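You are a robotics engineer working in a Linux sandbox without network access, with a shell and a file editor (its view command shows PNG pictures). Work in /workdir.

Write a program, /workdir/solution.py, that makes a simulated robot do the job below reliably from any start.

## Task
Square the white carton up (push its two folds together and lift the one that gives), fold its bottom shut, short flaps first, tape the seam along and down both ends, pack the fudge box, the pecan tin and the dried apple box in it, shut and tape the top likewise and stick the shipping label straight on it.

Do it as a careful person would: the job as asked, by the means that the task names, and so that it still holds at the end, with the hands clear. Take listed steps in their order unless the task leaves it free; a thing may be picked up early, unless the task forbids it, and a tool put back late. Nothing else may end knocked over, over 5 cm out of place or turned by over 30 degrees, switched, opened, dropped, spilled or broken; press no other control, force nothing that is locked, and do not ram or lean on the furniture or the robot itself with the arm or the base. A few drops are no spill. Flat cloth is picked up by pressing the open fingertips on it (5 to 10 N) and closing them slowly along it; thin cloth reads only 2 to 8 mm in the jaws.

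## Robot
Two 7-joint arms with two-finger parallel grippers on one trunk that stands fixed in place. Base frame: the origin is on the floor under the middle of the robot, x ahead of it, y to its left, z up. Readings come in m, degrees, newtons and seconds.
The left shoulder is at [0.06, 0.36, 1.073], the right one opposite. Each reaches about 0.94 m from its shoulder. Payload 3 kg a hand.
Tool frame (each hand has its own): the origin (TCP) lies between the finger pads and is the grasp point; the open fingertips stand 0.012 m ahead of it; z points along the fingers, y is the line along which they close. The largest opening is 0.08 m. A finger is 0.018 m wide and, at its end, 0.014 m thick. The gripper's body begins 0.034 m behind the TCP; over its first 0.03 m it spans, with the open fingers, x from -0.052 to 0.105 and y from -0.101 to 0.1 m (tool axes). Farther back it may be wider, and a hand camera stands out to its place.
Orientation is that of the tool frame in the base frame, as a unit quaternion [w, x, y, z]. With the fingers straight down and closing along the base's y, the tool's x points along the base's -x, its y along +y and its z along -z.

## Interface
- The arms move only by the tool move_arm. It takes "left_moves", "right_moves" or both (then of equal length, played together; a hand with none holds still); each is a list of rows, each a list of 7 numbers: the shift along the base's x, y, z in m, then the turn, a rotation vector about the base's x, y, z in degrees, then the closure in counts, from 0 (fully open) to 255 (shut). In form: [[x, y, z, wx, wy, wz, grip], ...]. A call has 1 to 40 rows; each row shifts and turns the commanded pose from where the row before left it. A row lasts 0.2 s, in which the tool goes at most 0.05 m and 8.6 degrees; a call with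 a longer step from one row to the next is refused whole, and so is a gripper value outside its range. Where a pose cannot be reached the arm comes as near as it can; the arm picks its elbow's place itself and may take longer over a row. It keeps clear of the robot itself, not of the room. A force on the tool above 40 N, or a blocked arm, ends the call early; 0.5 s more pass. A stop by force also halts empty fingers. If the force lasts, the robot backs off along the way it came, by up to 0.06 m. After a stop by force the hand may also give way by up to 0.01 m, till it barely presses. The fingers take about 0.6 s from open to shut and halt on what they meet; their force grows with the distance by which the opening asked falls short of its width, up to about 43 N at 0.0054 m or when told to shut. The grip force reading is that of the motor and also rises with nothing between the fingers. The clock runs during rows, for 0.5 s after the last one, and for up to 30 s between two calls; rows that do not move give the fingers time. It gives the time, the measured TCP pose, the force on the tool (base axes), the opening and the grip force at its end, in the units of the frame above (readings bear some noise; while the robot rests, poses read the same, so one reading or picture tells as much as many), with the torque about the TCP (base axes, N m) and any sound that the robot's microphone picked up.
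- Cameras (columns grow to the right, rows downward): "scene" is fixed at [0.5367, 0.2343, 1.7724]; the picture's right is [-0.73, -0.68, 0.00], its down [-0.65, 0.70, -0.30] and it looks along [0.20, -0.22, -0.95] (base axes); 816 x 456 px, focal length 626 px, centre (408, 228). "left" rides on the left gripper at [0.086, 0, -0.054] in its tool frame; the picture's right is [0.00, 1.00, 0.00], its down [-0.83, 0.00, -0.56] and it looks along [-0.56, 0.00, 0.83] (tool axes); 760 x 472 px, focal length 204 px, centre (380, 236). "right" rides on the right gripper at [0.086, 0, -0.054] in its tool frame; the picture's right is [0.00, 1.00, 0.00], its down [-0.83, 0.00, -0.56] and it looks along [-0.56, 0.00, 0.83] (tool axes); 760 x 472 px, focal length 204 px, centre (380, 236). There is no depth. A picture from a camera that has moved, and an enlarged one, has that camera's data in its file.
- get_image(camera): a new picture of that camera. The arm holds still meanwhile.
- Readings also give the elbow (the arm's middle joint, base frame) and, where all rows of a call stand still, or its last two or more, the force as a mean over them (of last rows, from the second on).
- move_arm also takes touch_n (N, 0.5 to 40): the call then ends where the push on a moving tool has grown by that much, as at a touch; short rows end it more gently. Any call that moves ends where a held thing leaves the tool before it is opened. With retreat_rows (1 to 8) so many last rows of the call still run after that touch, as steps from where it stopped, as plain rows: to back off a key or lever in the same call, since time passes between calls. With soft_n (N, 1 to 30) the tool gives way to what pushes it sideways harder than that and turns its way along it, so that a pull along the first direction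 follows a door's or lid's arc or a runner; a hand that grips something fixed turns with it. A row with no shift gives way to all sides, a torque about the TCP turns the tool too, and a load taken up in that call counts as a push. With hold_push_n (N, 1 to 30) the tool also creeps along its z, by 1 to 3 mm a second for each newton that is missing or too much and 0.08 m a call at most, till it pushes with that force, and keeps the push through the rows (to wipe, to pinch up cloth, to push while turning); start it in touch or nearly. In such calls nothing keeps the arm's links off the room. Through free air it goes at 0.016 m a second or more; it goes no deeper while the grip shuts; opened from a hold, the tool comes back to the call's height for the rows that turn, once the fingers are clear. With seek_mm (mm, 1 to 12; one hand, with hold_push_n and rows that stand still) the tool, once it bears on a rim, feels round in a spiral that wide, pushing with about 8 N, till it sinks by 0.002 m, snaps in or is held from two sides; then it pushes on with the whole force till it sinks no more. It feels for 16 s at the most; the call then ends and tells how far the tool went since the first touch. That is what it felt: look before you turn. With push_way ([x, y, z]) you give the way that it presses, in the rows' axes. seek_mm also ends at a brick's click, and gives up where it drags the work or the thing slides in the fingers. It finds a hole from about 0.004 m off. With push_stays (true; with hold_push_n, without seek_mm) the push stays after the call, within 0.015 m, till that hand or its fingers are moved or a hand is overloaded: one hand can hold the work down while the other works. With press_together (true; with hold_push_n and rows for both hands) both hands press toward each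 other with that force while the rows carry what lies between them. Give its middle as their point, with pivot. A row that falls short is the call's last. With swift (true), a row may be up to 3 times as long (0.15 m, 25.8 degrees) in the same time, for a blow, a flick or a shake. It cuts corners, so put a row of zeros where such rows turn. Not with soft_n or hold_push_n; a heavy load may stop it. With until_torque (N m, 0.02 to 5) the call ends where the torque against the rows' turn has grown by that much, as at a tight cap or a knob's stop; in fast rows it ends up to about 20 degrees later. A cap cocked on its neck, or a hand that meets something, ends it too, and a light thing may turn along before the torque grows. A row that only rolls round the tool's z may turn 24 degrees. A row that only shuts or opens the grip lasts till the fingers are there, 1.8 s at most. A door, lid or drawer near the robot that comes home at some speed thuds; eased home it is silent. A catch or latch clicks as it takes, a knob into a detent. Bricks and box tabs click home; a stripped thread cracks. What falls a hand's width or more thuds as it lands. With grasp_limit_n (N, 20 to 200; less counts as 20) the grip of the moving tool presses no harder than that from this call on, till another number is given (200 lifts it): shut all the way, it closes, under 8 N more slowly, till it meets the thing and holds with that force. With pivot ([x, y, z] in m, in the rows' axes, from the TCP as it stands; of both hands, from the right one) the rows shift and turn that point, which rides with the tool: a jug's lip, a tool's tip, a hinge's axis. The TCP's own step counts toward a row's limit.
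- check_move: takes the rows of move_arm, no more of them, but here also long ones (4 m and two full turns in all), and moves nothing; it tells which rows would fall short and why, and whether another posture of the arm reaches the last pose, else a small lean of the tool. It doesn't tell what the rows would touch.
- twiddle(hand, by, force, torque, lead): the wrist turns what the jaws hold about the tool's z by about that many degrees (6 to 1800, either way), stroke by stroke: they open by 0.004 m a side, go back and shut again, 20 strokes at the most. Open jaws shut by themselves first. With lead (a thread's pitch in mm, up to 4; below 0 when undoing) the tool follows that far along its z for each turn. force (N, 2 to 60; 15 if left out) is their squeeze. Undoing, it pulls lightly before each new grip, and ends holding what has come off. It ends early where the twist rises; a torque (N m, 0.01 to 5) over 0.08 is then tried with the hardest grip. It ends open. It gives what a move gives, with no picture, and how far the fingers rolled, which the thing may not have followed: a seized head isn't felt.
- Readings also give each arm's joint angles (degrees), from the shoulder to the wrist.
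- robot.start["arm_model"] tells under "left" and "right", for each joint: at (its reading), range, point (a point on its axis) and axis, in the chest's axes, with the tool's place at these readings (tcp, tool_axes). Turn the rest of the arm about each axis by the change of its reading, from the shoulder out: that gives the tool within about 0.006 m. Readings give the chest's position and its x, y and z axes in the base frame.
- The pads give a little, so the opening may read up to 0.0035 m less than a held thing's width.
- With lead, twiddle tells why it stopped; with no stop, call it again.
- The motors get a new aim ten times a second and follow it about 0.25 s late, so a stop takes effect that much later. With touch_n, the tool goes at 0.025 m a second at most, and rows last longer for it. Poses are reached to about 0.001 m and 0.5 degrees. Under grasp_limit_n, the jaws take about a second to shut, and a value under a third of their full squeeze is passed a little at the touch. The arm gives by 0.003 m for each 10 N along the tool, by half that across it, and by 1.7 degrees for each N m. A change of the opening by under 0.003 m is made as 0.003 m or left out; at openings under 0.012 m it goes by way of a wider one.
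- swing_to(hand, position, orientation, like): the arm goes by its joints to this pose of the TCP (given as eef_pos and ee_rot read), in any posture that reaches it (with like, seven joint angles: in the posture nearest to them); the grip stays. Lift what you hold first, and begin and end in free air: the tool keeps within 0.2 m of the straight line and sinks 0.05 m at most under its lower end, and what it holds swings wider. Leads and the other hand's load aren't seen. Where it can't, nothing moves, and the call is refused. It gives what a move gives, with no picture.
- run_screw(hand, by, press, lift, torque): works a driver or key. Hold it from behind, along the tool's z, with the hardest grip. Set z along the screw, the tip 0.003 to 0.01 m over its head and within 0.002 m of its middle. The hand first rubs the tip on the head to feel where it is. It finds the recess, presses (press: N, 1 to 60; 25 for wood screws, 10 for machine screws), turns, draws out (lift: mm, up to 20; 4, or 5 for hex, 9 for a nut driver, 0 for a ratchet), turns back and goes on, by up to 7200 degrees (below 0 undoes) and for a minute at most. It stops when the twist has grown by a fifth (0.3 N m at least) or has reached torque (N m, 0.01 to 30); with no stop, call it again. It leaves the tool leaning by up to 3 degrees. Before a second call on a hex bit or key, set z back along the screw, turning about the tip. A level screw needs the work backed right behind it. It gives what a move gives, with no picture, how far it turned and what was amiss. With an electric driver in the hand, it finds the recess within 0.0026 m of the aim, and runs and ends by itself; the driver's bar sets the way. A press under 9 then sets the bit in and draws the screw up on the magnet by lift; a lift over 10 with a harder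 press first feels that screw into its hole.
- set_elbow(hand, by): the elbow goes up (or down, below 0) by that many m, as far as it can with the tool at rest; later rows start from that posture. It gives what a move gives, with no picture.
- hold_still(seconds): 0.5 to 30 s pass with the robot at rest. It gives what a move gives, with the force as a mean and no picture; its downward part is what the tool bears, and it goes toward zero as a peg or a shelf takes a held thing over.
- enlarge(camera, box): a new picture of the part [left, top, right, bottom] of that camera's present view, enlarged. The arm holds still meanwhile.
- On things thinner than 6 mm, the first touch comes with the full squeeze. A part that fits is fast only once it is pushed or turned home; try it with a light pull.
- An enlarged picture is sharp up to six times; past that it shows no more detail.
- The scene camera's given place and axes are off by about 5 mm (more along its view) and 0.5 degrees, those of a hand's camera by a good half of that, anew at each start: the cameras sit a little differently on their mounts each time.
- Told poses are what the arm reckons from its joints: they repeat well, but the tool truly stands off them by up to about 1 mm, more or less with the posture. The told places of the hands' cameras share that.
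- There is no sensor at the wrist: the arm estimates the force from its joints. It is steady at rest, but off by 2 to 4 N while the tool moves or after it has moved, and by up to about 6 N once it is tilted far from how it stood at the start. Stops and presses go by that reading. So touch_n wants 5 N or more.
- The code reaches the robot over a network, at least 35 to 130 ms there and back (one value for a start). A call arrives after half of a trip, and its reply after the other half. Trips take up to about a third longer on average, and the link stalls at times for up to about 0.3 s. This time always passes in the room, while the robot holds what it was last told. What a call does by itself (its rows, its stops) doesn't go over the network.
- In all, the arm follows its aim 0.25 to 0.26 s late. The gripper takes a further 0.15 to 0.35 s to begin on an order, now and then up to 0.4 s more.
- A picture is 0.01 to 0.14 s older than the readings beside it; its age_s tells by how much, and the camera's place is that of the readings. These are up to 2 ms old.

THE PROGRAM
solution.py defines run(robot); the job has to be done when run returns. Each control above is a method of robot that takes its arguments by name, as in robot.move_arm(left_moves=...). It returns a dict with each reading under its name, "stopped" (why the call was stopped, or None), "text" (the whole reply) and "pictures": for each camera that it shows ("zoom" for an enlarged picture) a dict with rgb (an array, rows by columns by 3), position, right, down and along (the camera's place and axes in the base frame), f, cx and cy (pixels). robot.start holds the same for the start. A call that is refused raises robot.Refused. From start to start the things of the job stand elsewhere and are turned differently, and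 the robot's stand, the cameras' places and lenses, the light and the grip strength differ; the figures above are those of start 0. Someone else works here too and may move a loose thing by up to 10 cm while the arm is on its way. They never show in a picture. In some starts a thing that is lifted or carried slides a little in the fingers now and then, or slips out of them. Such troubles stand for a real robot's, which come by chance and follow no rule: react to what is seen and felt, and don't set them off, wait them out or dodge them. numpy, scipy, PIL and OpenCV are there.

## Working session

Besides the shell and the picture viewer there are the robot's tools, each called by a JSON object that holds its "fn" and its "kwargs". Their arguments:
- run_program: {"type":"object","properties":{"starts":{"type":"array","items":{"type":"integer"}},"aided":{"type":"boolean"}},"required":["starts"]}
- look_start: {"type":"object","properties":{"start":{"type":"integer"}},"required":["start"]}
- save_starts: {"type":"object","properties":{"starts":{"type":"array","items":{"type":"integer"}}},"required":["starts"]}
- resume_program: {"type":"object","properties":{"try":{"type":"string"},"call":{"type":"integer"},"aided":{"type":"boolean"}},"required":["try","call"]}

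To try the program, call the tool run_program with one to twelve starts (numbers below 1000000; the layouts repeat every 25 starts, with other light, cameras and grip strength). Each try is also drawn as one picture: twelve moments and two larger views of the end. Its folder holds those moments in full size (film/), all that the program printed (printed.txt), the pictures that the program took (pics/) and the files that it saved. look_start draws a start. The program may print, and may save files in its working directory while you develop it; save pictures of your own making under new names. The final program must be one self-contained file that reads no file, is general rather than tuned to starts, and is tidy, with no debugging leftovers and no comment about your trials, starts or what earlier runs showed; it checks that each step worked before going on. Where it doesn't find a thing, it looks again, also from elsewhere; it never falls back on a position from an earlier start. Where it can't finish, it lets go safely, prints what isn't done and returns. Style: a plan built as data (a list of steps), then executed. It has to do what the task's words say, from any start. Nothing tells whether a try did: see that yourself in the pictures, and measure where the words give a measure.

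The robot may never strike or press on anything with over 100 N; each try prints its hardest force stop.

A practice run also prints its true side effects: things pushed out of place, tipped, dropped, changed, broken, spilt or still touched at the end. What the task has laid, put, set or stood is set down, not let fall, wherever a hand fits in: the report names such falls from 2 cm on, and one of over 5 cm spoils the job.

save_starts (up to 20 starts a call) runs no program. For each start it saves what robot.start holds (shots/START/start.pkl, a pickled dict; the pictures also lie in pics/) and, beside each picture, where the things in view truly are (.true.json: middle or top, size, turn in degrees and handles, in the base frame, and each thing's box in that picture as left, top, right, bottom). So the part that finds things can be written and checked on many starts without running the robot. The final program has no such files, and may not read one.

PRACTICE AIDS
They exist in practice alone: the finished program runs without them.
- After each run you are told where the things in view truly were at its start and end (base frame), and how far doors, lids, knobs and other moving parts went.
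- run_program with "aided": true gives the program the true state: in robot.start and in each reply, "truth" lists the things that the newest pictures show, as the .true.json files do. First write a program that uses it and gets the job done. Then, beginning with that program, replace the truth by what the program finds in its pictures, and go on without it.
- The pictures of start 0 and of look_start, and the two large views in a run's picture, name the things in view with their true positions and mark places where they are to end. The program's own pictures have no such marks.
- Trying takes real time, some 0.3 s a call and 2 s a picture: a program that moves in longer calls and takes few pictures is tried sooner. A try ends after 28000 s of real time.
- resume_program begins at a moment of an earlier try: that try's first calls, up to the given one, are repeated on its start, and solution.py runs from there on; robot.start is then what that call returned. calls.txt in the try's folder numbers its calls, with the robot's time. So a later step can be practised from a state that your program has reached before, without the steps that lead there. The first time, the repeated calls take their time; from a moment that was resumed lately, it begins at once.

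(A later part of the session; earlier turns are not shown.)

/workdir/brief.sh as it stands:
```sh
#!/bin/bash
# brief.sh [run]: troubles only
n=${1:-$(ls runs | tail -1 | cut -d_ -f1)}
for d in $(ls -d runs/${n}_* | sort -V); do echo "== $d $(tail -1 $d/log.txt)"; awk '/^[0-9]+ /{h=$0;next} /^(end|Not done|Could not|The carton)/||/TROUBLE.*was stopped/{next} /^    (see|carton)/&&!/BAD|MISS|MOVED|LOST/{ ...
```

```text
truly, at the start (base frame, m): fudge box middle [0.859, -0.114, 0.758], turned -53.0 degrees; white carton inside top [0.604, 0.412, 0.818], turned -82.0 degrees; pecan tin middle [0.763, 0.104, 0.771], turned -73.0 degrees; dried apple box middle [0.74, -0.175, 0.76], turned 114.0 degrees; shipping label middle [0.896, 0.067, 0.815], turned -78.0 degrees; white carton left bottom flap middle [0.559, 0.441, 0.748], turned to 0.0 degrees (shut 90.0, open 0.0); white carton front bottom flap middle [0.56, 0.406, 0.742], turned to 0.0 degrees (shut 90.0, open 0.0); white carton left wall middle [0.643, 0.453, 0.748], turned to 2.0 degrees (shut 90.0, open 0.0); white carton back bottom flap middle [0.58, 0.257, 0.751], turned to 0.0 degrees (shut 90.0, open 0.0); white carton left top flap middle [0.728, 0.464, 0.748], turned to 0.0 degrees (shut 90.0, open 0.0); white carton front top flap middle [0.736, 0.43, 0.742], turned to 0.0 degrees (shut 90.0, open 0.0); white carton back wall middle [0.668, 0.269, 0.751], turned to 178.0 degrees (shut 90.0, open 0.0); white carton right bottom flap middle [0.589, 0.223, 0.744], turned to -0.0 degrees (shut 90.0, open 0.0); white carton right wall middle [0.673, 0.234, 0.744], turned to 2.0 degrees (shut 90.0, open 0.0); blue tape gun middle [0.657, 0.67, 0.769], turned 12.0 degrees; white carton back top flap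 middle [0.756, 0.281, 0.751], turned to 0.0 degrees (shut 90.0, open 0.0)
truly, at the end (base frame, m): white carton middle [0.76, 0.222, 0.792], turned -86.0 degrees; shipping label middle [0.659, 0.198, 0.845], turned 4.0 degrees; white carton right top flap middle [0.687, 0.14, 0.839], turned to 89.9 degrees (shut 90.0, open 0.0); white carton left top flap middle [0.68, 0.288, 0.839], turned to 89.9 degrees (shut 90.0, open 0.0); white carton right wall middle [0.691, 0.102, 0.792], turned to 87.4 degrees (shut 90.0, open 0.0); white carton left wall middle [0.676, 0.326, 0.792], turned to 87.4 degrees (shut 90.0, open 0.0); white carton back top flap middle [0.645, 0.208, 0.843], turned to 90.2 degrees (shut 90.0, open 0.0); white carton front top flap middle [0.722, 0.22, 0.843], turned to 90.2 degrees (shut 90.0, open 0.0); blue tape gun middle [0.657, 0.666, 0.769], turned 10.0 degrees; white carton back wall middle [0.607, 0.206, 0.792], turned to 92.6 degrees (shut 90.0, open 0.0); white carton back bottom flap middle [0.645, 0.208, 0.742], turned to 90.0 degrees (shut 90.0, open 0.0); white carton front bottom flap middle [0.722, 0.22, 0.742], turned to 90.0 degrees (shut 90.0, open 0.0); leaflet middle [1.049, 0.485, 0.873], turned -83.0 degrees; label feeder middle [0.921, 0.073, 0.777], turned -78.0 degrees
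truly, parts that move: white carton left bottom flap turns from 90 (shut) to 0 (open) degrees: 0 at the start, 0 to 108.2 on the way, 89.7 at the end; white carton front bottom flap turns from 90 (shut) to 0 (open) degrees: 0 at the start, -4.2 to 90.3 on the way, 90 at the end; white carton left wall turns from 90 (shut) to 0 (open) degrees: 2 at the start, 2 to 92.8 on the way, 87.4 at the end; white carton back bottom flap turns from 90 (shut) to 0 (open) degrees: 0 at the start, -3.6 to 90.3 on the way, 90 at the end; white carton left top flap turns from 90 (shut) to 0 (open) degrees: 0 at the start, -125.9 to 105.7 on the way, 89.9 at the end; white carton front top flap turns from 90 (shut) to 0 (open) degrees: 0 at the start, -39.1 to 90.3 on the way, 90.2 at the end; white carton back wall turns from 90 (shut) to 0 (open) degrees: 178 at the start, 87.2 to 178 on the way, 92.6 at the end; white carton right bottom flap turns from 90 (shut) to 0 (open) degrees: -0 at the start, -0 to 107.4 on the way, 89.7 at the end

start 346: the program ran to its end; ended at 1080 s after 553 calls; force stops 0; side effects: none; picture: runs/085_start346/film.png
truly, at the start (base frame, m): fudge box middle [0.665, -0.154, 0.758], turned -131.0 degrees; white carton inside top [0.655, 0.284, 0.818], turned -88.0 degrees; pecan tin middle [0.559, -0.082, 0.771], turned 67.0 degrees; dried apple box middle [0.768, -0.215, 0.76], turned -170.0 degrees; shipping label middle [0.815, -0.086, 0.815], turned -88.0 degrees; label feeder middle [0.841, -0.086, 0.777], turned -88.0 degrees; white carton left bottom flap middle [0.613, 0.318, 0.748], turned to 0.0 degrees (shut 90.0, open 0.0); white carton front bottom flap middle [0.61, 0.283, 0.742], turned to 0.0 degrees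 (shut 90.0, open 0.0); white carton right bottom flap middle [0.62, 0.098, 0.744], turned to -0.0 degrees (shut 90.0, open 0.0); white carton right wall middle [0.705, 0.1, 0.744], turned to 2.0 degrees (shut 90.0, open 0.0); white carton left wall middle [0.698, 0.32, 0.748], turned to 2.0 degrees (shut 90.0, open 0.0); white carton right top flap middle [0.79, 0.103, 0.744], turned to -0.0 degrees (shut 90.0, open 0.0); white carton back bottom flap middle [0.615, 0.133, 0.751], turned to 0.0 degrees (shut 90.0, open 0.0); white carton back wall middle [0.704, 0.136, 0.751], turned to 178.0 degrees (shut 90.0, open 0.0); white carton back top flap middle [0.792, 0.138, 0.751], turned to 0.0 degrees (shut 90.0, open 0.0)
truly, at the end (base frame, m): white carton middle [0.715, 0.119, 0.792], turned -97.0 degrees; shipping label middle [0.609, 0.108, 0.845], turned -6.0 degrees; white carton right top flap middle [0.628, 0.051, 0.839], turned to 89.9 degrees (shut 90.0, open 0.0); white carton left top flap middle [0.648, 0.197, 0.839], turned to 89.9 degrees (shut 90.0, open 0.0); white carton right wall middle [0.625, 0.013, 0.792], turned to 87.4 degrees (shut 90.0, open 0.0); white carton left wall middle [0.651, 0.235, 0.792], turned to 87.4 degrees (shut 90.0, open 0.0); white carton back top flap middle [0.599, 0.125, 0.843], turned to 90.2 degrees (shut 90.0, open 0.0); white carton front top flap middle [0.677, 0.123, 0.843], turned to 90.2 degrees (shut 90.0, open 0.0); white carton back wall middle [0.561, 0.13, 0.792], turned to 92.6 degrees (shut 90.0, open 0.0); blue tape gun middle [0.718, 0.598, 0.769], turned -4.0 degrees; white carton back bottom flap middle [0.599, 0.125, 0.742], turned to 90.0 degrees (shut 90.0, open 0.0); white carton front bottom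 flap middle [0.677, 0.123, 0.742], turned to 90.0 degrees (shut 90.0, open 0.0); label feeder middle [0.841, -0.086, 0.777], turned -88.0 degrees; leaflet middle [1.035, 0.22, 0.873], turned -88.0 degrees
truly, parts that move: white carton left bottom flap turns from 90 (shut) to 0 (open) degrees: 0 at the start, 0 to 108.1 on the way, 89.7 at the end; white carton front bottom flap turns from 90 (shut) to 0 (open) degrees: 0 at the start, -3.7 to 90.3 on the way, 90 at the end; white carton right bottom flap turns from 90 (shut) to 0 (open) degrees: -0 at the start, -0 to 107.1 on the way, 89.7 at the end; white carton right wall turns from 90 (shut) to 0 (open) degrees: 2 at the start, 2 to 94.1 on the way, 87.4 at the end; white carton left wall turns from 90 (shut) to 0 (open) degrees: 2 at the start, 2 to 94.1 on the way, 87.4 at the end; white carton right top flap turns from 90 (shut) to 0 (open) degrees: -0 at the start, -127 to 103.2 on the way, 89.9 at the end; white carton back bottom flap turns from 90 (shut) to 0 (open) degrees: 0 at the start, -2.4 to 90.3 on the way, 90 at the end; white carton back wall turns from 90 (shut) to 0 (open) degrees: 178 at the start, 85.9 to 178 on the way, 92.6 at the end

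start 347: the program ran to its end; ended at 1072 s after 549 calls; force stops 0; side effects: none; picture: runs/085_start347/film.png
truly, at the start (base frame, m): fudge box middle [0.623, -0.069, 0.758], turned 161.0 degrees; white carton inside top [0.637, 0.293, 0.818], turned -74.0 degrees; pecan tin middle [0.63, -0.171, 0.771], turned 110.0 degrees; dried apple box middle [0.793, -0.2, 0.76], turned 81.0 degrees; shipping label middle [0.79, -0.022, 0.815], turned -91.0 degrees; white carton left bottom flap middle [0.589, 0.315, 0.748], turned to 0.0 degrees (shut 90.0, open 0.0); white carton front bottom flap middle [0.595, 0.281, 0.742], turned to 0.0 degrees (shut 90.0, open 0.0); white carton left wall middle [0.671, 0.339, 0.748], turned to 2.0 degrees (shut 90.0, open 0.0); white carton back bottom flap middle [0.637, 0.137, 0.751], turned to 0.0 degrees (shut 90.0, open 0.0); white carton left top flap middle [0.752, 0.363, 0.748], turned to 0.0 degrees (shut 90.0, open 0.0); white carton front top flap middle [0.766, 0.33, 0.742], turned to 0.0 degrees (shut 90.0, open 0.0); white carton back wall middle [0.722, 0.161, 0.751], turned to 178.0 degrees (shut 90.0, open 0.0); white carton right bottom flap middle [0.65, 0.104, 0.744], turned to -0.0 degrees (shut 90.0, open 0.0); white carton right wall middle [0.732, 0.127, 0.744], turned to 2.0 degrees (shut 90.0, open 0.0); white carton back top flap middle [0.807, 0.186, 0.751], turned to 0.0 degrees (shut 90.0, open 0.0)
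truly, at the end (base frame, m): white carton middle [0.716, 0.178, 0.792], turned -99.0 degrees; shipping label middle [0.61, 0.176, 0.845], turned -9.0 degrees; white carton left top flap middle [0.653, 0.259, 0.839], turned to 89.9 degrees (shut 90.0, open 0.0); white carton right top flap middle [0.626, 0.115, 0.839], turned to 89.9 degrees (shut 90.0, open 0.0); white carton left wall middle [0.658, 0.297, 0.792], turned to 87.4 degrees (shut 90.0, open 0.0); white carton right wall middle [0.621, 0.077, 0.792], turned to 87.4 degrees (shut 90.0, open 0.0); white carton back top flap middle [0.601, 0.19, 0.843], turned to 90.2 degrees (shut 90.0, open 0.0); white carton front top flap middle [0.678, 0.184, 0.843], turned to 90.2 degrees (shut 90.0, open 0.0); blue tape gun middle [0.736, 0.652, 0.769], turned -13.0 degrees; white carton back wall middle [0.563, 0.196, 0.792], turned to 92.6 degrees (shut 90.0, open 0.0); label feeder middle [0.816, -0.022, 0.777], turned -91.0 degrees; leaflet middle [1.026, 0.315, 0.873], turned -74.0 degrees
truly, parts that move: white carton left bottom flap turns from 90 (shut) to 0 (open) degrees: 0 at the start, 0 to 110.1 on the way, 89.7 at the end; white carton front bottom flap turns from 90 (shut) to 0 (open) degrees: 0 at the start, -4 to 90.3 on the way, 90 at the end; white carton left wall turns from 90 (shut) to 0 (open) degrees: 2 at the start, 2 to 93.4 on the way, 87.4 at the end; white carton back bottom flap turns from 90 (shut) to 0 (open) degrees: 0 at the start, -1.6 to 90.3 on the way, 90 at the end; white carton left top flap turns from 90 (shut) to 0 (open) degrees: 0 at the start, -126.6 to 100.9 on the way, 89.9 at the end; white carton front top flap turns from 90 (shut) to 0 (open) degrees: 0 at the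 start, -36.3 to 90.3 on the way, 90.2 at the end; white carton back wall turns from 90 (shut) to 0 (open) degrees: 178 at the start, 86.6 to 178 on the way, 92.6 at the end; white carton right bottom flap turns from 90 (shut) to 0 (open) degrees: -0 at the start, -0 to 106.4 on the way, 89.7 at the end
```

```bash
cd /workdir && W=170 ./brief.sh 85
```

```text
23:45:51ls: cannot access 'runs/85_*': No such file or directory
```

```bash
cd /workdir && cat runs/085_start328/log.txt | cut -c1-260 | tail -60; echo ------; cat runs/085_start337/log.txt | cut -c1-260 | tail -60
```

```text
    carton 244 [  0.622   0.126 177.945] [87 90 90 90 90]  err [0 1 -0 1 -1 -0 0 -1] [0.84 0.01 0.  ] 
8 tape the other half of the bottom @244 486s
    carton 249 [ 0.622  0.126 -2.055] [87 90 90 90 90]  err [-0 -1 -0 1 1 -0 0 1] [0.68 0.   0.  ] 
    see 252 tape gun [-2 -0 0]  
   ! 284 562s mo carry:1468<set_down:1481 |l p[702 656 82] w0.0 F[-0 -1 2] q[-24 42 -2 100 55 27 86] stopped in row 20 (left hand): the held thing left the tool; the commanded pose is now the measured one
   TROUBLE 284 Trouble('a move was stopped (stopped in row 20 (left hand): the held thing left the tool; the commanded pose is now the measured one)')
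Could not tape the other half of the bottom: a move was stopped (stopped in row 20 (left hand): the held thing left the tool; the commanded pose is now the measured one).
    carton 294 [ 0.622  0.121 -1.541] [87 90 90 90 90]  err [-1 -1 -0 1 2 -1 2 2] [0.83 0.01 0.  ] 
    see 302 tape gun [-1 -6 -2]  [0. 0. 0. 0.] MOVED [15 11] -37 LOST? c[0.781 0.683 0.769] size[0.307 0.125 0.058]
    carton 307 [ 0.622  0.121 -1.541] [87 90 90 90 90]  err [-1 -1 -0 0 2 -1 2 2] [0.83 0.01 0.  ] 
8 tape the other half of the bottom @307 609s
9 lay the carton on its side @307 609s
    carton 317 [ 0.628  0.127 -4.87 ] [93 0 -0 0 -0] lying err [-4 -0 0 -0 0 -1 -1 0] [0.87 0.01 0.  ] 
10 stand it on its bottom @317 626s
    carton 326 [ 0.625  0.132 -4.87 ] [93 1 -0 0 -0]  err [-2 -0 0 -0 3 -0 -0 0] [0.81 0.01 0.  ] 
11 spread the top's short flaps @326 643s
    carton 338 [ 0.625  0.132 -5.889] [93 1 -0 -64 -64]  err [-2 -0 -0 1 1 -0 0 -0] [0.84 0.   0.01] 
12 spread the top's long flaps @338 664s
    carton 347 [ 0.622  0.131 -5.659] [93 -33 -18 -64 -64]  err [-1 -1 -0 0 1 -0 -1 0] [0.79 0.   0.01] 
13 pack the fudge box @347 679s
    see 351 fudge box [0 -1 -45] BAD [0. 0. 0. 2.] LOST? c[ 0.634 -0.218  0.79 ] size[0.1   0.052 0.036]
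    see 362 fudge box [-1 2 88] BAD [0.005 0.    0.    2.   ] LOST? c[0.605 0.081 0.797] size[0.1   0.052 0.036]
   TROUBLE 362 Trouble('the fudge box is not down in the carton')
Could not pack the fudge box: the fudge box is not down in the carton.
    carton 372 [ 0.622  0.131 -5.659] [93 -33 -18 -64 -64]  err [-1 -1 -0 0 1 -0 -1 0] [0.7  0.   0.01] 
13 pack the fudge box @372 721s
    see 375 fudge box [-2 -1 90] BAD [0.005 0.    0.    2.   ] LOST? c[0.605 0.081 0.797] size[0.1   0.052 0.036]
    see 390 fudge box [-1 -2 90] BAD [0. 0. 0. 2.] MOVED [-2 -19] 89 LOST? c[ 0.598 -0.209  0.79 ] size[0.1   0.052 0.036]
    see 394 fudge box [-0 -2 90] BAD [0. 0. 0. 2.] LOST? c[ 0.598 -0.209  0.79 ] size[0.1   0.052 0.036]
    see 405 fudge box [1 1 87] BAD [0.005 0.    0.    2.   ] LOST? c[0.605 0.081 0.797] size[0.1   0.052 0.036]
   TROUBLE 405 Trouble('the fudge box is not down in the carton')
Could not pack the fudge box: the fudge box is not down in the carton.
    carton 415 [ 0.622  0.131 -5.634] [93 -33 -18 -64 -64]  err [-2 -0 -0 0 1 -0 -1 -0] [0.68 0.   0.01] 
13 pack the fudge box @415 798s
    see 420 fudge box [-1 -3 89] BAD [0.005 0.    0.    2.   ] LOST? c[0.605 0.081 0.797] size[0.1   0.052 0.036]
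    see 435 fudge box [1 2 89] BAD [0. 0. 0. 2.] MOVED [-4 -21] -90 LOST? c[ 0.596 -0.211  0.79 ] size[0.1   0.052 0.036]
    see 437 fudge box [1 2 89] BAD [0. 0. 0. 2.] LOST? c[ 0.596 -0.211  0.79 ] size[0.1   0.052 0.036]
    see 448 fudge box [1 2 88] BAD [0.005 0.    0.    2.   ] LOST? c[0.606 0.081 0.797] size[0.1   0.052 0.036]
   TROUBLE 448 Trouble('the fudge box is not down in the carton')
Could not pack the fudge box: the fudge box is not down in the carton.
    carton 458 [ 0.622  0.131 -5.634] [93 -33 -18 -64 -64]  err [-1 -1 -0 0 1 -0 -1 -0] [0.71 0.   0.01] 
13 pack the fudge box @458 878s
    see 461 fudge box [-1 -1 -89] BAD [0.005 0.    0.    2.   ] LOST? c[0.606 0.081 0.797] size[0.1   0.052 0.036]
   TROUBLE 463 Trouble('there is no room for the fudge box')
Could not pack the fudge box: there is no room for the fudge box.
    carton 473 [ 0.622  0.131 -5.634] [93 -33 -18 -64 -64]  err [-1 -1 -0 0 1 -0 -1 -0] [0.69 0.   0.01] 
13 pack the fudge box @473 912s
    see 476 fudge box [0 -1 87] BAD [0.005 0.    0.    2.   ] LOST? c[0.606 0.081 0.797] size[0.1   0.052 0.036]
    see 489 fudge box [-0 -1 90] BAD [0. 0. 0. 2.] MOVED [-4 -21] 90 LOST? c[ 0.596 -0.211  0.79 ] size[0.1   0.052 0.036]
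    see 491 fudge box [-1 -2 -89] BAD [0. 0. 0. 2.] LOST? c[ 0.596 -0.211  0.79 ] size[0.1   0.052 0.036]
    see 502 fudge box [0 1 87] BAD [0.005 0.    0.    2.   ] LOST? c[0.605 0.082 0.797] size[0.1   0.052 0.036]
   TROUBLE 502 Trouble('the fudge box is not down in the carton')
Could not pack the fudge box: the fudge box is not down in the carton.
    carton 510 [ 0.622  0.131 -5.634] [93 -33 -18 -64 -64]  err [-1 -1 -0 0 1 -0 -1 -0] [0.71 0.   0.01] 
13 pack the fudge box @510 982s
    see 513 fudge box [-0 -2 89] BAD [0.005 0.    0.    2.   ] LOST? c[0.605 0.082 0.797] size[0.1   0.052 0.036]
   TROUBLE 515 Trouble('there is no room for the fudge box')
Could not pack the fudge box: there is no room for the fudge box.
Not done: pack the fudge box; pack the pecan tin; pack the dried apple box; fold the top's short flaps; fold the top's long flaps; tape one half of the top; turn the carton round again; tape the other half of the top; lay the label on the lid; press the label 
end @520 1008s 308MB
------
    carton 168 [0.662 0.069 2.568] [87 90 90 90 90]  err [1 0 -0 -0 0 0 0 0] [0.79 0.   0.  ] 
    see 174 tape gun [3 -28 -1] BAD [0. 0. 0. 3.] MOVED [-14 53] -17 LOST? c[0.868 0.479 0.789] size[0.307 0.125 0.058]
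    carton 179 [0.662 0.069 2.568] [87 90 90 90 90]  err [2 0 -0 -0 -2 0 0 0] [0.79 0.01 0.  ] 
    carton 186 [0.662 0.069 2.568] [87 90 90 90 90]  err [2 0 -0 0 -2 0 0 0] [0.79 0.01 0.  ] 
    see 194 tape gun [5 -33 -3] BAD [0. 0. 0. 3.] MOVED [5 54] -8 LOST? c[0.876 0.555 0.789] size[0.307 0.125 0.058]
    carton 197 [0.662 0.069 2.568] [87 90 90 90 90]  err [1 0 -0 0 -2 0 0 0] [0.79 0.01 0.  ] 
    carton 206 [0.662 0.069 2.568] [87 90 90 90 90]  err [1 0 -0 0 -2 0 0 0] [0.8  0.01 0.02] 
    see 212 tape gun [4 -29 -1] BAD [0. 0. 0. 3.] MOVED [-16 -107] 5 LOST? c[0.861 0.484 0.789] size[0.307 0.125 0.058]
    carton 217 [0.662 0.069 2.568] [87 90 90 90 90]  err [2 0 -0 0 -2 0 0 0] [0.79 0.01 0.  ] 
   TROUBLE 217 Trouble('the tape gun does not lie on its proper side')
Could not tape one half of the bottom: the tape gun does not lie on its proper side.
    carton 223 [0.662 0.069 2.568] [87 90 90 90 90]  err [2 0 -0 0 -2 0 0 0] [0.8  0.01 0.  ] 
6 tape one half of the bottom @223 550s
    carton 228 [0.662 0.069 2.568] [87 90 90 90 90]  err [1 0 -0 0 -2 0 0 0] [0.79 0.01 0.  ] 
    see 234 tape gun [4 -30 -2] BAD [0. 0. 0. 3.] MOVED [13 52] -5 LOST? c[0.876 0.561 0.789] size[0.307 0.125 0.058]
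    carton 239 [0.662 0.069 2.568] [87 90 90 90 90]  err [1 0 -0 0 -2 0 0 0] [0.79 0.01 0.  ] 
    carton 246 [0.662 0.069 2.568] [87 90 90 90 90]  err [2 0 -0 0 -2 0 0 0] [0.79 0.01 0.02] 
    see 252 tape gun [3 -29 -0] BAD [0. 0. 0. 3.] MOVED [-15 -106] 4 LOST? c[0.865 0.487 0.789] size[0.307 0.125 0.058]
    carton 255 [0.662 0.069 2.568] [87 90 90 90 90]  err [1 -0 -0 0 -2 0 0 0] [0.8  0.01 0.  ] 
    carton 262 [0.662 0.069 2.568] [87 90 90 90 90]  err [1 -0 -1 0 -2 0 0 0] [0.79 0.01 0.  ] 
    see 270 tape gun [3 -29 -2] BAD [0. 0. 0. 3.] MOVED [13 51] -8 LOST? c[0.884 0.561 0.789] size[0.307 0.125 0.058]
    carton 275 [0.662 0.069 2.568] [87 90 90 90 90]  err [2 0 -1 0 -2 0 0 0] [0.8  0.01 0.  ] 
    carton 283 [0.662 0.069 2.568] [87 90 90 90 90]  err [2 0 -1 -0 -2 0 0 0] [0.8  0.01 0.02] 
    see 289 tape gun [3 -29 -0] BAD [0. 0. 0. 3.] MOVED [-32 -104] 4 LOST? c[0.858 0.488 0.789] size[0.307 0.125 0.058]
    carton 292 [0.662 0.069 2.568] [87 90 90 90 90]  err [2 0 -0 -0 -2 0 0 0] [0.8  0.01 0.  ] 
   TROUBLE 292 Trouble('the tape gun does not lie on its proper side')
Could not tape one half of the bottom: the tape gun does not lie on its proper side.
    carton 298 [0.662 0.069 2.568] [87 90 90 90 90]  err [1 -0 -0 -0 -2 0 0 0] [0.79 0.01 0.  ] 
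6 tape one half of the bottom @298 764s
    carton 305 [0.662 0.069 2.568] [87 90 90 90 90]  err [1 -0 -1 -0 -2 0 0 0] [0.79 0.01 0.  ] 
    see 311 tape gun [3 -32 -3] BAD [0. 0. 0. 3.] MOVED [19 50] -17 LOST? c[0.887 0.556 0.789] size[0.307 0.125 0.058]
    carton 316 [0.662 0.069 2.568] [87 90 90 90 90]  err [1 -0 -0 -0 -2 0 0 0] [0.8  0.01 0.  ] 
    carton 323 [0.662 0.069 2.568] [87 90 90 90 90]  err [2 0 -0 -0 -2 0 0 0] [0.8  0.01 0.  ] 
    see 331 tape gun MISSED BAD  MOVED [-7 -29] 64 LOST? c[0.872 0.585 0.789] size[0.307 0.125 0.058]
    see 336 tape gun MISSED BAD  MOVED [-7 -29] 64 LOST? c[0.872 0.585 0.789] size[0.307 0.125 0.058]
    see tape gun [   0.843    0.576 -155.       0.       0.       0.       3.   ]
    carton 343 [0.662 0.069 2.568] [87 90 90 90 90]  err [1 -0 -0 -0 -2 -0 0 0] [0.81 0.01 0.  ] 
    carton 352 [0.662 0.069 2.568] [87 90 90 90 90]  err [2 0 -1 -0 -2 0 0 0] [0.79 0.01 0.01] 
    see 358 tape gun [-0 -30 1] BAD [0. 0. 0. 3.] MOVED [59 -86] 22 LOST? c[0.904 0.529 0.789] size[0.307 0.125 0.058]
    carton 361 [0.662 0.069 2.568] [87 90 90 90 90]  err [2 0 -0 -0 -2 0 0 0] [0.8  0.01 0.  ] 
    carton 366 [0.662 0.069 2.568] [87 90 90 90 90]  err [2 0 -0 -0 -2 0 0 0] [0.81 0.01 0.  ] 
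    see tape gun [   0.937    0.465 -122.875    0.       0.       0.       3.   ]
    carton 377 [0.662 0.069 2.568] [87 90 90 90 90]  err [1 -0 -0 -0 -2 0 0 0] [0.79 0.01 0.  ] 
   TROUBLE 377 Trouble('the tape gun does not lie on its proper side')
Could not tape one half of the bottom: the tape gun does not lie on its proper side.
    carton 383 [0.662 0.069 2.568] [87 90 90 90 90]  err [1 -0 -0 -0 -2 0 0 0] [0.78 0.01 0.  ] 
6 tape one half of the bottom @383 1043s
    carton 394 [0.662 0.069 2.568] [87 90 90 90 90]  err [1 -0 -0 -0 -2 0 0 0] [0.8  0.01 0.  ] 
    see tape gun [   1.005    0.432 -102.       0.       0.       0.       3.   ]
    carton 405 [0.662 0.069 2.568] [87 90 90 90 90]  err [1 -0 -0 -1 -2 0 0 0] [0.79 0.01 0.  ] 
   TROUBLE 405 Trouble("the tape gun can't be got at")
Could not tape one half of the bottom: the tape gun can't be got at.
    carton 411 [0.662 0.069 2.568] [87 90 90 90 90]  err [1 -0 0 -1 -2 0 0 0] [0.8  0.01 0.  ] 
    see tape gun [   1.005    0.432 -101.812    0.       0.       0.       3.   ]
    carton 424 [0.662 0.069 2.568] [87 90 90 90 90]  err [2 0 -0 -0 -2 0 0 0] [0.79 0.01 0.  ] 
6 tape one half of the bottom @424 1142s
   TROUBLE 424 Trouble("the tape gun can't be got at")
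Could not tape one half of the bottom: the tape gun can't be got at.
Not done: tape one half of the bottom; turn the carton round; tape the other half of the bottom; lay the carton on its side; stand it on its bottom; spread the top's short flaps; spread the top's long flaps; pack the fudge box; pack the pecan tin; pack the dri
end @428 1147s 455MB
```

```bash
cd /workdir && cat runs/085_start328/log.txt | cut -c1-260 | head -50; echo ------; cat runs/085_start337/log.txt | cut -c1-260 | head -50; grep -h "^end" runs/085_*/log.txt
```

```text
0 find the things @0 0s
    carton 3 [0.663 0.247 9.   ] [2 0 0 0 0] lying err [-3 -1 -0 0 0 0 0 0]  
    see 3 tape gun [-0 -0 0]  
    see 3 fudge box [1 -1 0]  
    see 3 pecan tin [1 -2 0]  
    see 3 dried apple box [0 2 -0]  
    see 3 label feeder [-4 -2 0]  
1 make room @3 3s
    see 10 pecan tin [-1 -1 0]  
    see 26 dried apple box [1 -0 0]  
    see 42 pecan tin [-2 -1 0]  
    see 56 fudge box [1 -1 1]  
   ! 65 143s mo lower:1475<set_down:1482 |r p[635 -211 76] w50.4 F[-1 0 1] q[-40 46 48 121 44 25 55] stopped in row 3 (right hand): the force on the tool passed its limit at 48 N (the readings are from after the stop); the commanded pose is now the measured on
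   TROUBLE 66 Trouble('the fudge box has not come down flat')
Could not make room: the fudge box has not come down flat.
    carton 74 [0.663 0.246 8.608] [2 0 0 0 6] lying err [-3 0 -1 2 3 0 1 0] [0.92 0.   0.02] 
    see 80 fudge box [2 1 -45] BAD [0. 0. 0. 2.] MOVED [14 -28] -86 LOST? c[ 0.634 -0.218  0.79 ] size[0.1   0.052 0.036]
    carton 83 [0.663 0.246 8.608] [2 0 0 0 5] lying err [-3 1 -1 1 3 1 1 0] [0.92 0.   0.03] 
1 make room @83 160s
    carton 93 [0.679 0.248 2.862] [2 0 0 0 5] lying err [-3 0 -1 1 3 1 1 0] [0.95 0.   0.02] 
    carton 102 [0.679 0.249 0.   ] [2 0 0 0 5] lying err [-4 1 -1 1 6 1 1 0] [0.96 0.   0.03] 
2 square the carton up @102 199s
    carton 118 [ 0.689  0.183 -5.38 ] [84 -2 2 43 -0] lying err [-1 0 0 1 5 -3 7 5] [0.84 0.   0.04] 
3 stand it bottom up @118 241s
    carton 129 [ 0.625  0.13  -5.404] [82 -4 -0 42 -0]  err [-2 -1 1 0 2 -1 0 0] [0.62 0.01 0.04] 
4 fold the bottom's short flaps @129 260s
    carton 138 [ 0.629  0.132 -2.568] [87 -1 -0 60 107]  err [1 0 2 -2 -2 -1 -2 -2] [0.52 0.01 0.  ] 
    carton 145 [ 0.629  0.131 -1.284] [87 -1 -2 92 92]  err [-1 0 1 -1 -0 1 2 -2] [0.48 0.01 0.  ] 
5 fold the bottom's long flaps @145 289s
    carton 168 [ 0.629  0.131 -0.512] [87 44 44 89 89]  err [-0 -0 0 -1 -2 0 2 1] [0.77 0.01 0.01] 
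6 tape one half of the bottom @168 328s
    carton 171 [ 0.629  0.131 -0.512] [87 77 77 89 89]  err [-0 1 0 -1 -0 1 1 1] [0.7  0.01 0.  ] 
    carton 175 [ 0.629  0.131 -0.512] [87 90 90 90 90]  err [0 -0 0 -1 -0 0 0 0] [0.72 0.   0.  ] 
    see 178 tape gun [-2 -0 0]  
    carton 218 [ 0.628  0.127 -0.514] [87 90 90 90 90]  err [-1 -0 1 -1 -0 -0 0 0] [0.85 0.01 0.  ] 
7 turn the carton round @218 419s
    carton 231 [ 0.625  0.127 85.641] [87 90 90 90 90]  err [-0 1 0 1 -14 -0 0 -82] [0.72 0.01 0.08] BAD
    carton 244 [  0.622   0.126 177.945] [87 90 90 90 90]  err [0 1 -0 1 -1 -0 0 -1] [0.84 0.01 0.  ] 
8 tape the other half of the bottom @244 486s
    carton 249 [ 0.622  0.126 -2.055] [87 90 90 90 90]  err [-0 -1 -0 1 1 -0 0 1] [0.68 0.   0.  ] 
    see 252 tape gun [-2 -0 0]  
   ! 284 562s mo carry:1468<set_down:1481 |l p[702 656 82] w0.0 F[-0 -1 2] q[-24 42 -2 100 55 27 86] stopped in row 20 (left hand): the held thing left the tool; the commanded pose is now the measured one
   TROUBLE 284 Trouble('a move was stopped (stopped in row 20 (left hand): the held thing left the tool; the commanded pose is now the measured one)')
Could not tape the other half of the bottom: a move was stopped (stopped in row 20 (left hand): the held thing left the tool; the commanded pose is now the measured one).
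    carton 294 [ 0.622  0.121 -1.541] [87 90 90 90 90]  err [-1 -1 -0 1 2 -1 2 2] [0.83 0.01 0.  ] 
    see 302 tape gun [-1 -6 -2]  [0. 0. 0. 0.] MOVED [15 11] -37 LOST? c[0.781 0.683 0.769] size[0.307 0.125 0.058]
    carton 307 [ 0.622  0.121 -1.541] [87 90 90 90 90]  err [-1 -1 -0 0 2 -1 2 2] [0.83 0.01 0.  ] 
8 tape the other half of the bottom @307 609s
9 lay the carton on its side @307 609s
    carton 317 [ 0.628  0.127 -4.87 ] [93 0 -0 0 -0] lying err [-4 -0 0 -0 0 -1 -1 0] [0.87 0.01 0.  ] 
------
0 find the things @0 0s
    carton 3 [0.688 0.104 1.   ] [2 0 0 0 0] lying err [1 2 -1 0 0 0 0 0]  
    see tape gun [  0.944   0.396 -44.5     0.      0.      0.      0.   ]
    see 3 fudge box [0 -1 0]  
    see 3 pecan tin [-2 1 0]  
    see 3 dried apple box [-1 -0 1]  
    see 3 label feeder [-0 -1 -1]  
1 make room @3 4s
    carton 15 [0.688 0.122 0.562] [4 4 -1 0 0] [0.92 0.   0.03]
2 square the carton up @15 37s
    carton 30 [ 0.694  0.073 -1.79 ] [85 -2 1 46 -0] lying err [1 -0 0 0 8 -4 4 0] [0.86 0.01 0.01] 
3 stand it bottom up @30 80s
    carton 40 [ 0.668  0.075 -5.125] [84 -3 -1 46 0]  err [1 -0 0 -1 -1 -0 1 0] [0.63 0.01 0.01] 
4 fold the bottom's short flaps @40 100s
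    carton 47 [ 0.671  0.077 -2.556] [87 -1 -0 89 107]  err [3 1 2 -2 -3 -0 -2 -2] [0.49 0.01 0.  ] 
    carton 52 [ 0.673  0.077 -1.79 ] [87 -1 -2 92 92]  err [1 1 2 1 1 1 -2 -2] [0.45 0.   0.  ] 
5 fold the bottom's long flaps @52 128s
    carton 75 [0.675 0.078 0.   ] [87 45 44 89 89]  err [-0 -0 -0 -0 -1 -1 1 1] [0.77 0.01 0.  ] 
6 tape one half of the bottom @75 170s
    carton 78 [ 0.675  0.078 -0.256] [87 77 77 89 89]  err [-1 1 0 -0 0 1 -1 1] [0.75 0.   0.  ] 
    carton 82 [ 0.675  0.078 -0.256] [87 90 90 90 90]  err [-2 0 -0 0 -2 -0 0 0] [0.76 0.   0.  ] 
    see 85 tape gun [-1 -1 -0]  
   ! 121 257s mo carry:1468<set_down:1481 |l p[762 441 214] w0.0 F[-1 1 2] q[-20 27 15 108 78 22 -8] stopped in row 9 (left hand): the held thing left the tool; the commanded pose is now the measured one
   TROUBLE 121 Trouble('a move was stopped (stopped in row 9 (left hand): the held thing left the tool; the commanded pose is now the measured one)')
Could not tape one half of the bottom: a move was stopped (stopped in row 9 (left hand): the held thing left the tool; the commanded pose is now the measured one).
    carton 131 [0.662 0.069 2.568] [87 90 90 90 90]  err [2 0 -1 0 -2 0 0 0] [0.81 0.01 0.03] 
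    see tape gun [   0.889    0.327 -148.875    0.       0.       0.       3.   ]
    carton 142 [0.662 0.069 2.568] [87 90 90 90 90]  err [1 0 -1 -0 -2 0 0 0] [0.8  0.01 0.  ] 
6 tape one half of the bottom @142 307s
    carton 149 [0.662 0.069 2.568] [87 90 90 90 90]  err [1 -0 -1 -0 -0 0 0 0] [0.79 0.01 0.02] 
    see 155 tape gun [0 -29 0] BAD [0. 0. 0. 3.] MOVED [-30 48] -17 LOST? c[0.881 0.406 0.789] size[0.307 0.125 0.058]
    carton 158 [0.662 0.069 2.568] [87 90 90 90 90]  err [1 -0 -0 -0 0 0 0 0] [0.78 0.01 0.  ] 
    carton 168 [0.662 0.069 2.568] [87 90 90 90 90]  err [1 0 -0 -0 0 0 0 0] [0.79 0.   0.  ] 
    see 174 tape gun [3 -28 -1] BAD [0. 0. 0. 3.] MOVED [-14 53] -17 LOST? c[0.868 0.479 0.789] size[0.307 0.125 0.058]
    carton 179 [0.662 0.069 2.568] [87 90 90 90 90]  err [2 0 -0 -0 -2 0 0 0] [0.79 0.01 0.  ] 
    carton 186 [0.662 0.069 2.568] [87 90 90 90 90]  err [2 0 -0 0 -2 0 0 0] [0.79 0.01 0.  ] 
    see 194 tape gun [5 -33 -3] BAD [0. 0. 0. 3.] MOVED [5 54] -8 LOST? c[0.876 0.555 0.789] size[0.307 0.125 0.058]
    carton 197 [0.662 0.069 2.568] [87 90 90 90 90]  err [1 0 -0 0 -2 0 0 0] [0.79 0.01 0.  ] 
    carton 206 [0.662 0.069 2.568] [87 90 90 90 90]  err [1 0 -0 0 -2 0 0 0] [0.8  0.01 0.02] 
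    see 212 tape gun [4 -29 -1] BAD [0. 0. 0. 3.] MOVED [-16 -107] 5 LOST? c[0.861 0.484 0.789] size[0.307 0.125 0.058]
    carton 217 [0.662 0.069 2.568] [87 90 90 90 90]  err [2 0 -0 0 -2 0 0 0] [0.79 0.01 0.  ] 
   TROUBLE 217 Trouble('the tape gun does not lie on its proper side')
Could not tape one half of the bottom: the tape gun does not lie on its proper side.
    carton 223 [0.662 0.069 2.568] [87 90 90 90 90]  err [2 0 -0 0 -2 0 0 0] [0.8  0.01 0.  ] 
6 tape one half of the bottom @223 550s
    carton 228 [0.662 0.069 2.568] [87 90 90 90 90]  err [1 0 -0 0 -2 0 0 0] [0.79 0.01 0.  ] 
    see 234 tape gun [4 -30 -2] BAD [0. 0. 0. 3.] MOVED [13 52] -5 LOST? c[0.876 0.561 0.789] size[0.307 0.125 0.058]
    carton 239 [0.662 0.069 2.568] [87 90 90 90 90]  err [1 0 -0 0 -2 0 0 0] [0.79 0.01 0.  ] 
    carton 246 [0.662 0.069 2.568] [87 90 90 90 90]  err [2 0 -0 0 -2 0 0 0] [0.79 0.01 0.02] 
    see 252 tape gun [3 -29 -0] BAD [0. 0. 0. 3.] MOVED [-15 -106] 4 LOST? c[0.865 0.487 0.789] size[0.307 0.125 0.058]
end @492 942s 264MB
end @520 1008s 308MB
end @517 1028s 267MB
end @582 1148s 269MB
end @514 1016s 265MB
end @554 1060s 267MB
end @428 1147s 455MB
end @584 1150s 267MB
end @504 988s 265MB
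end @686 1333s 311MB
end @553 1080s 268MB
end @549 1072s 297MB
```

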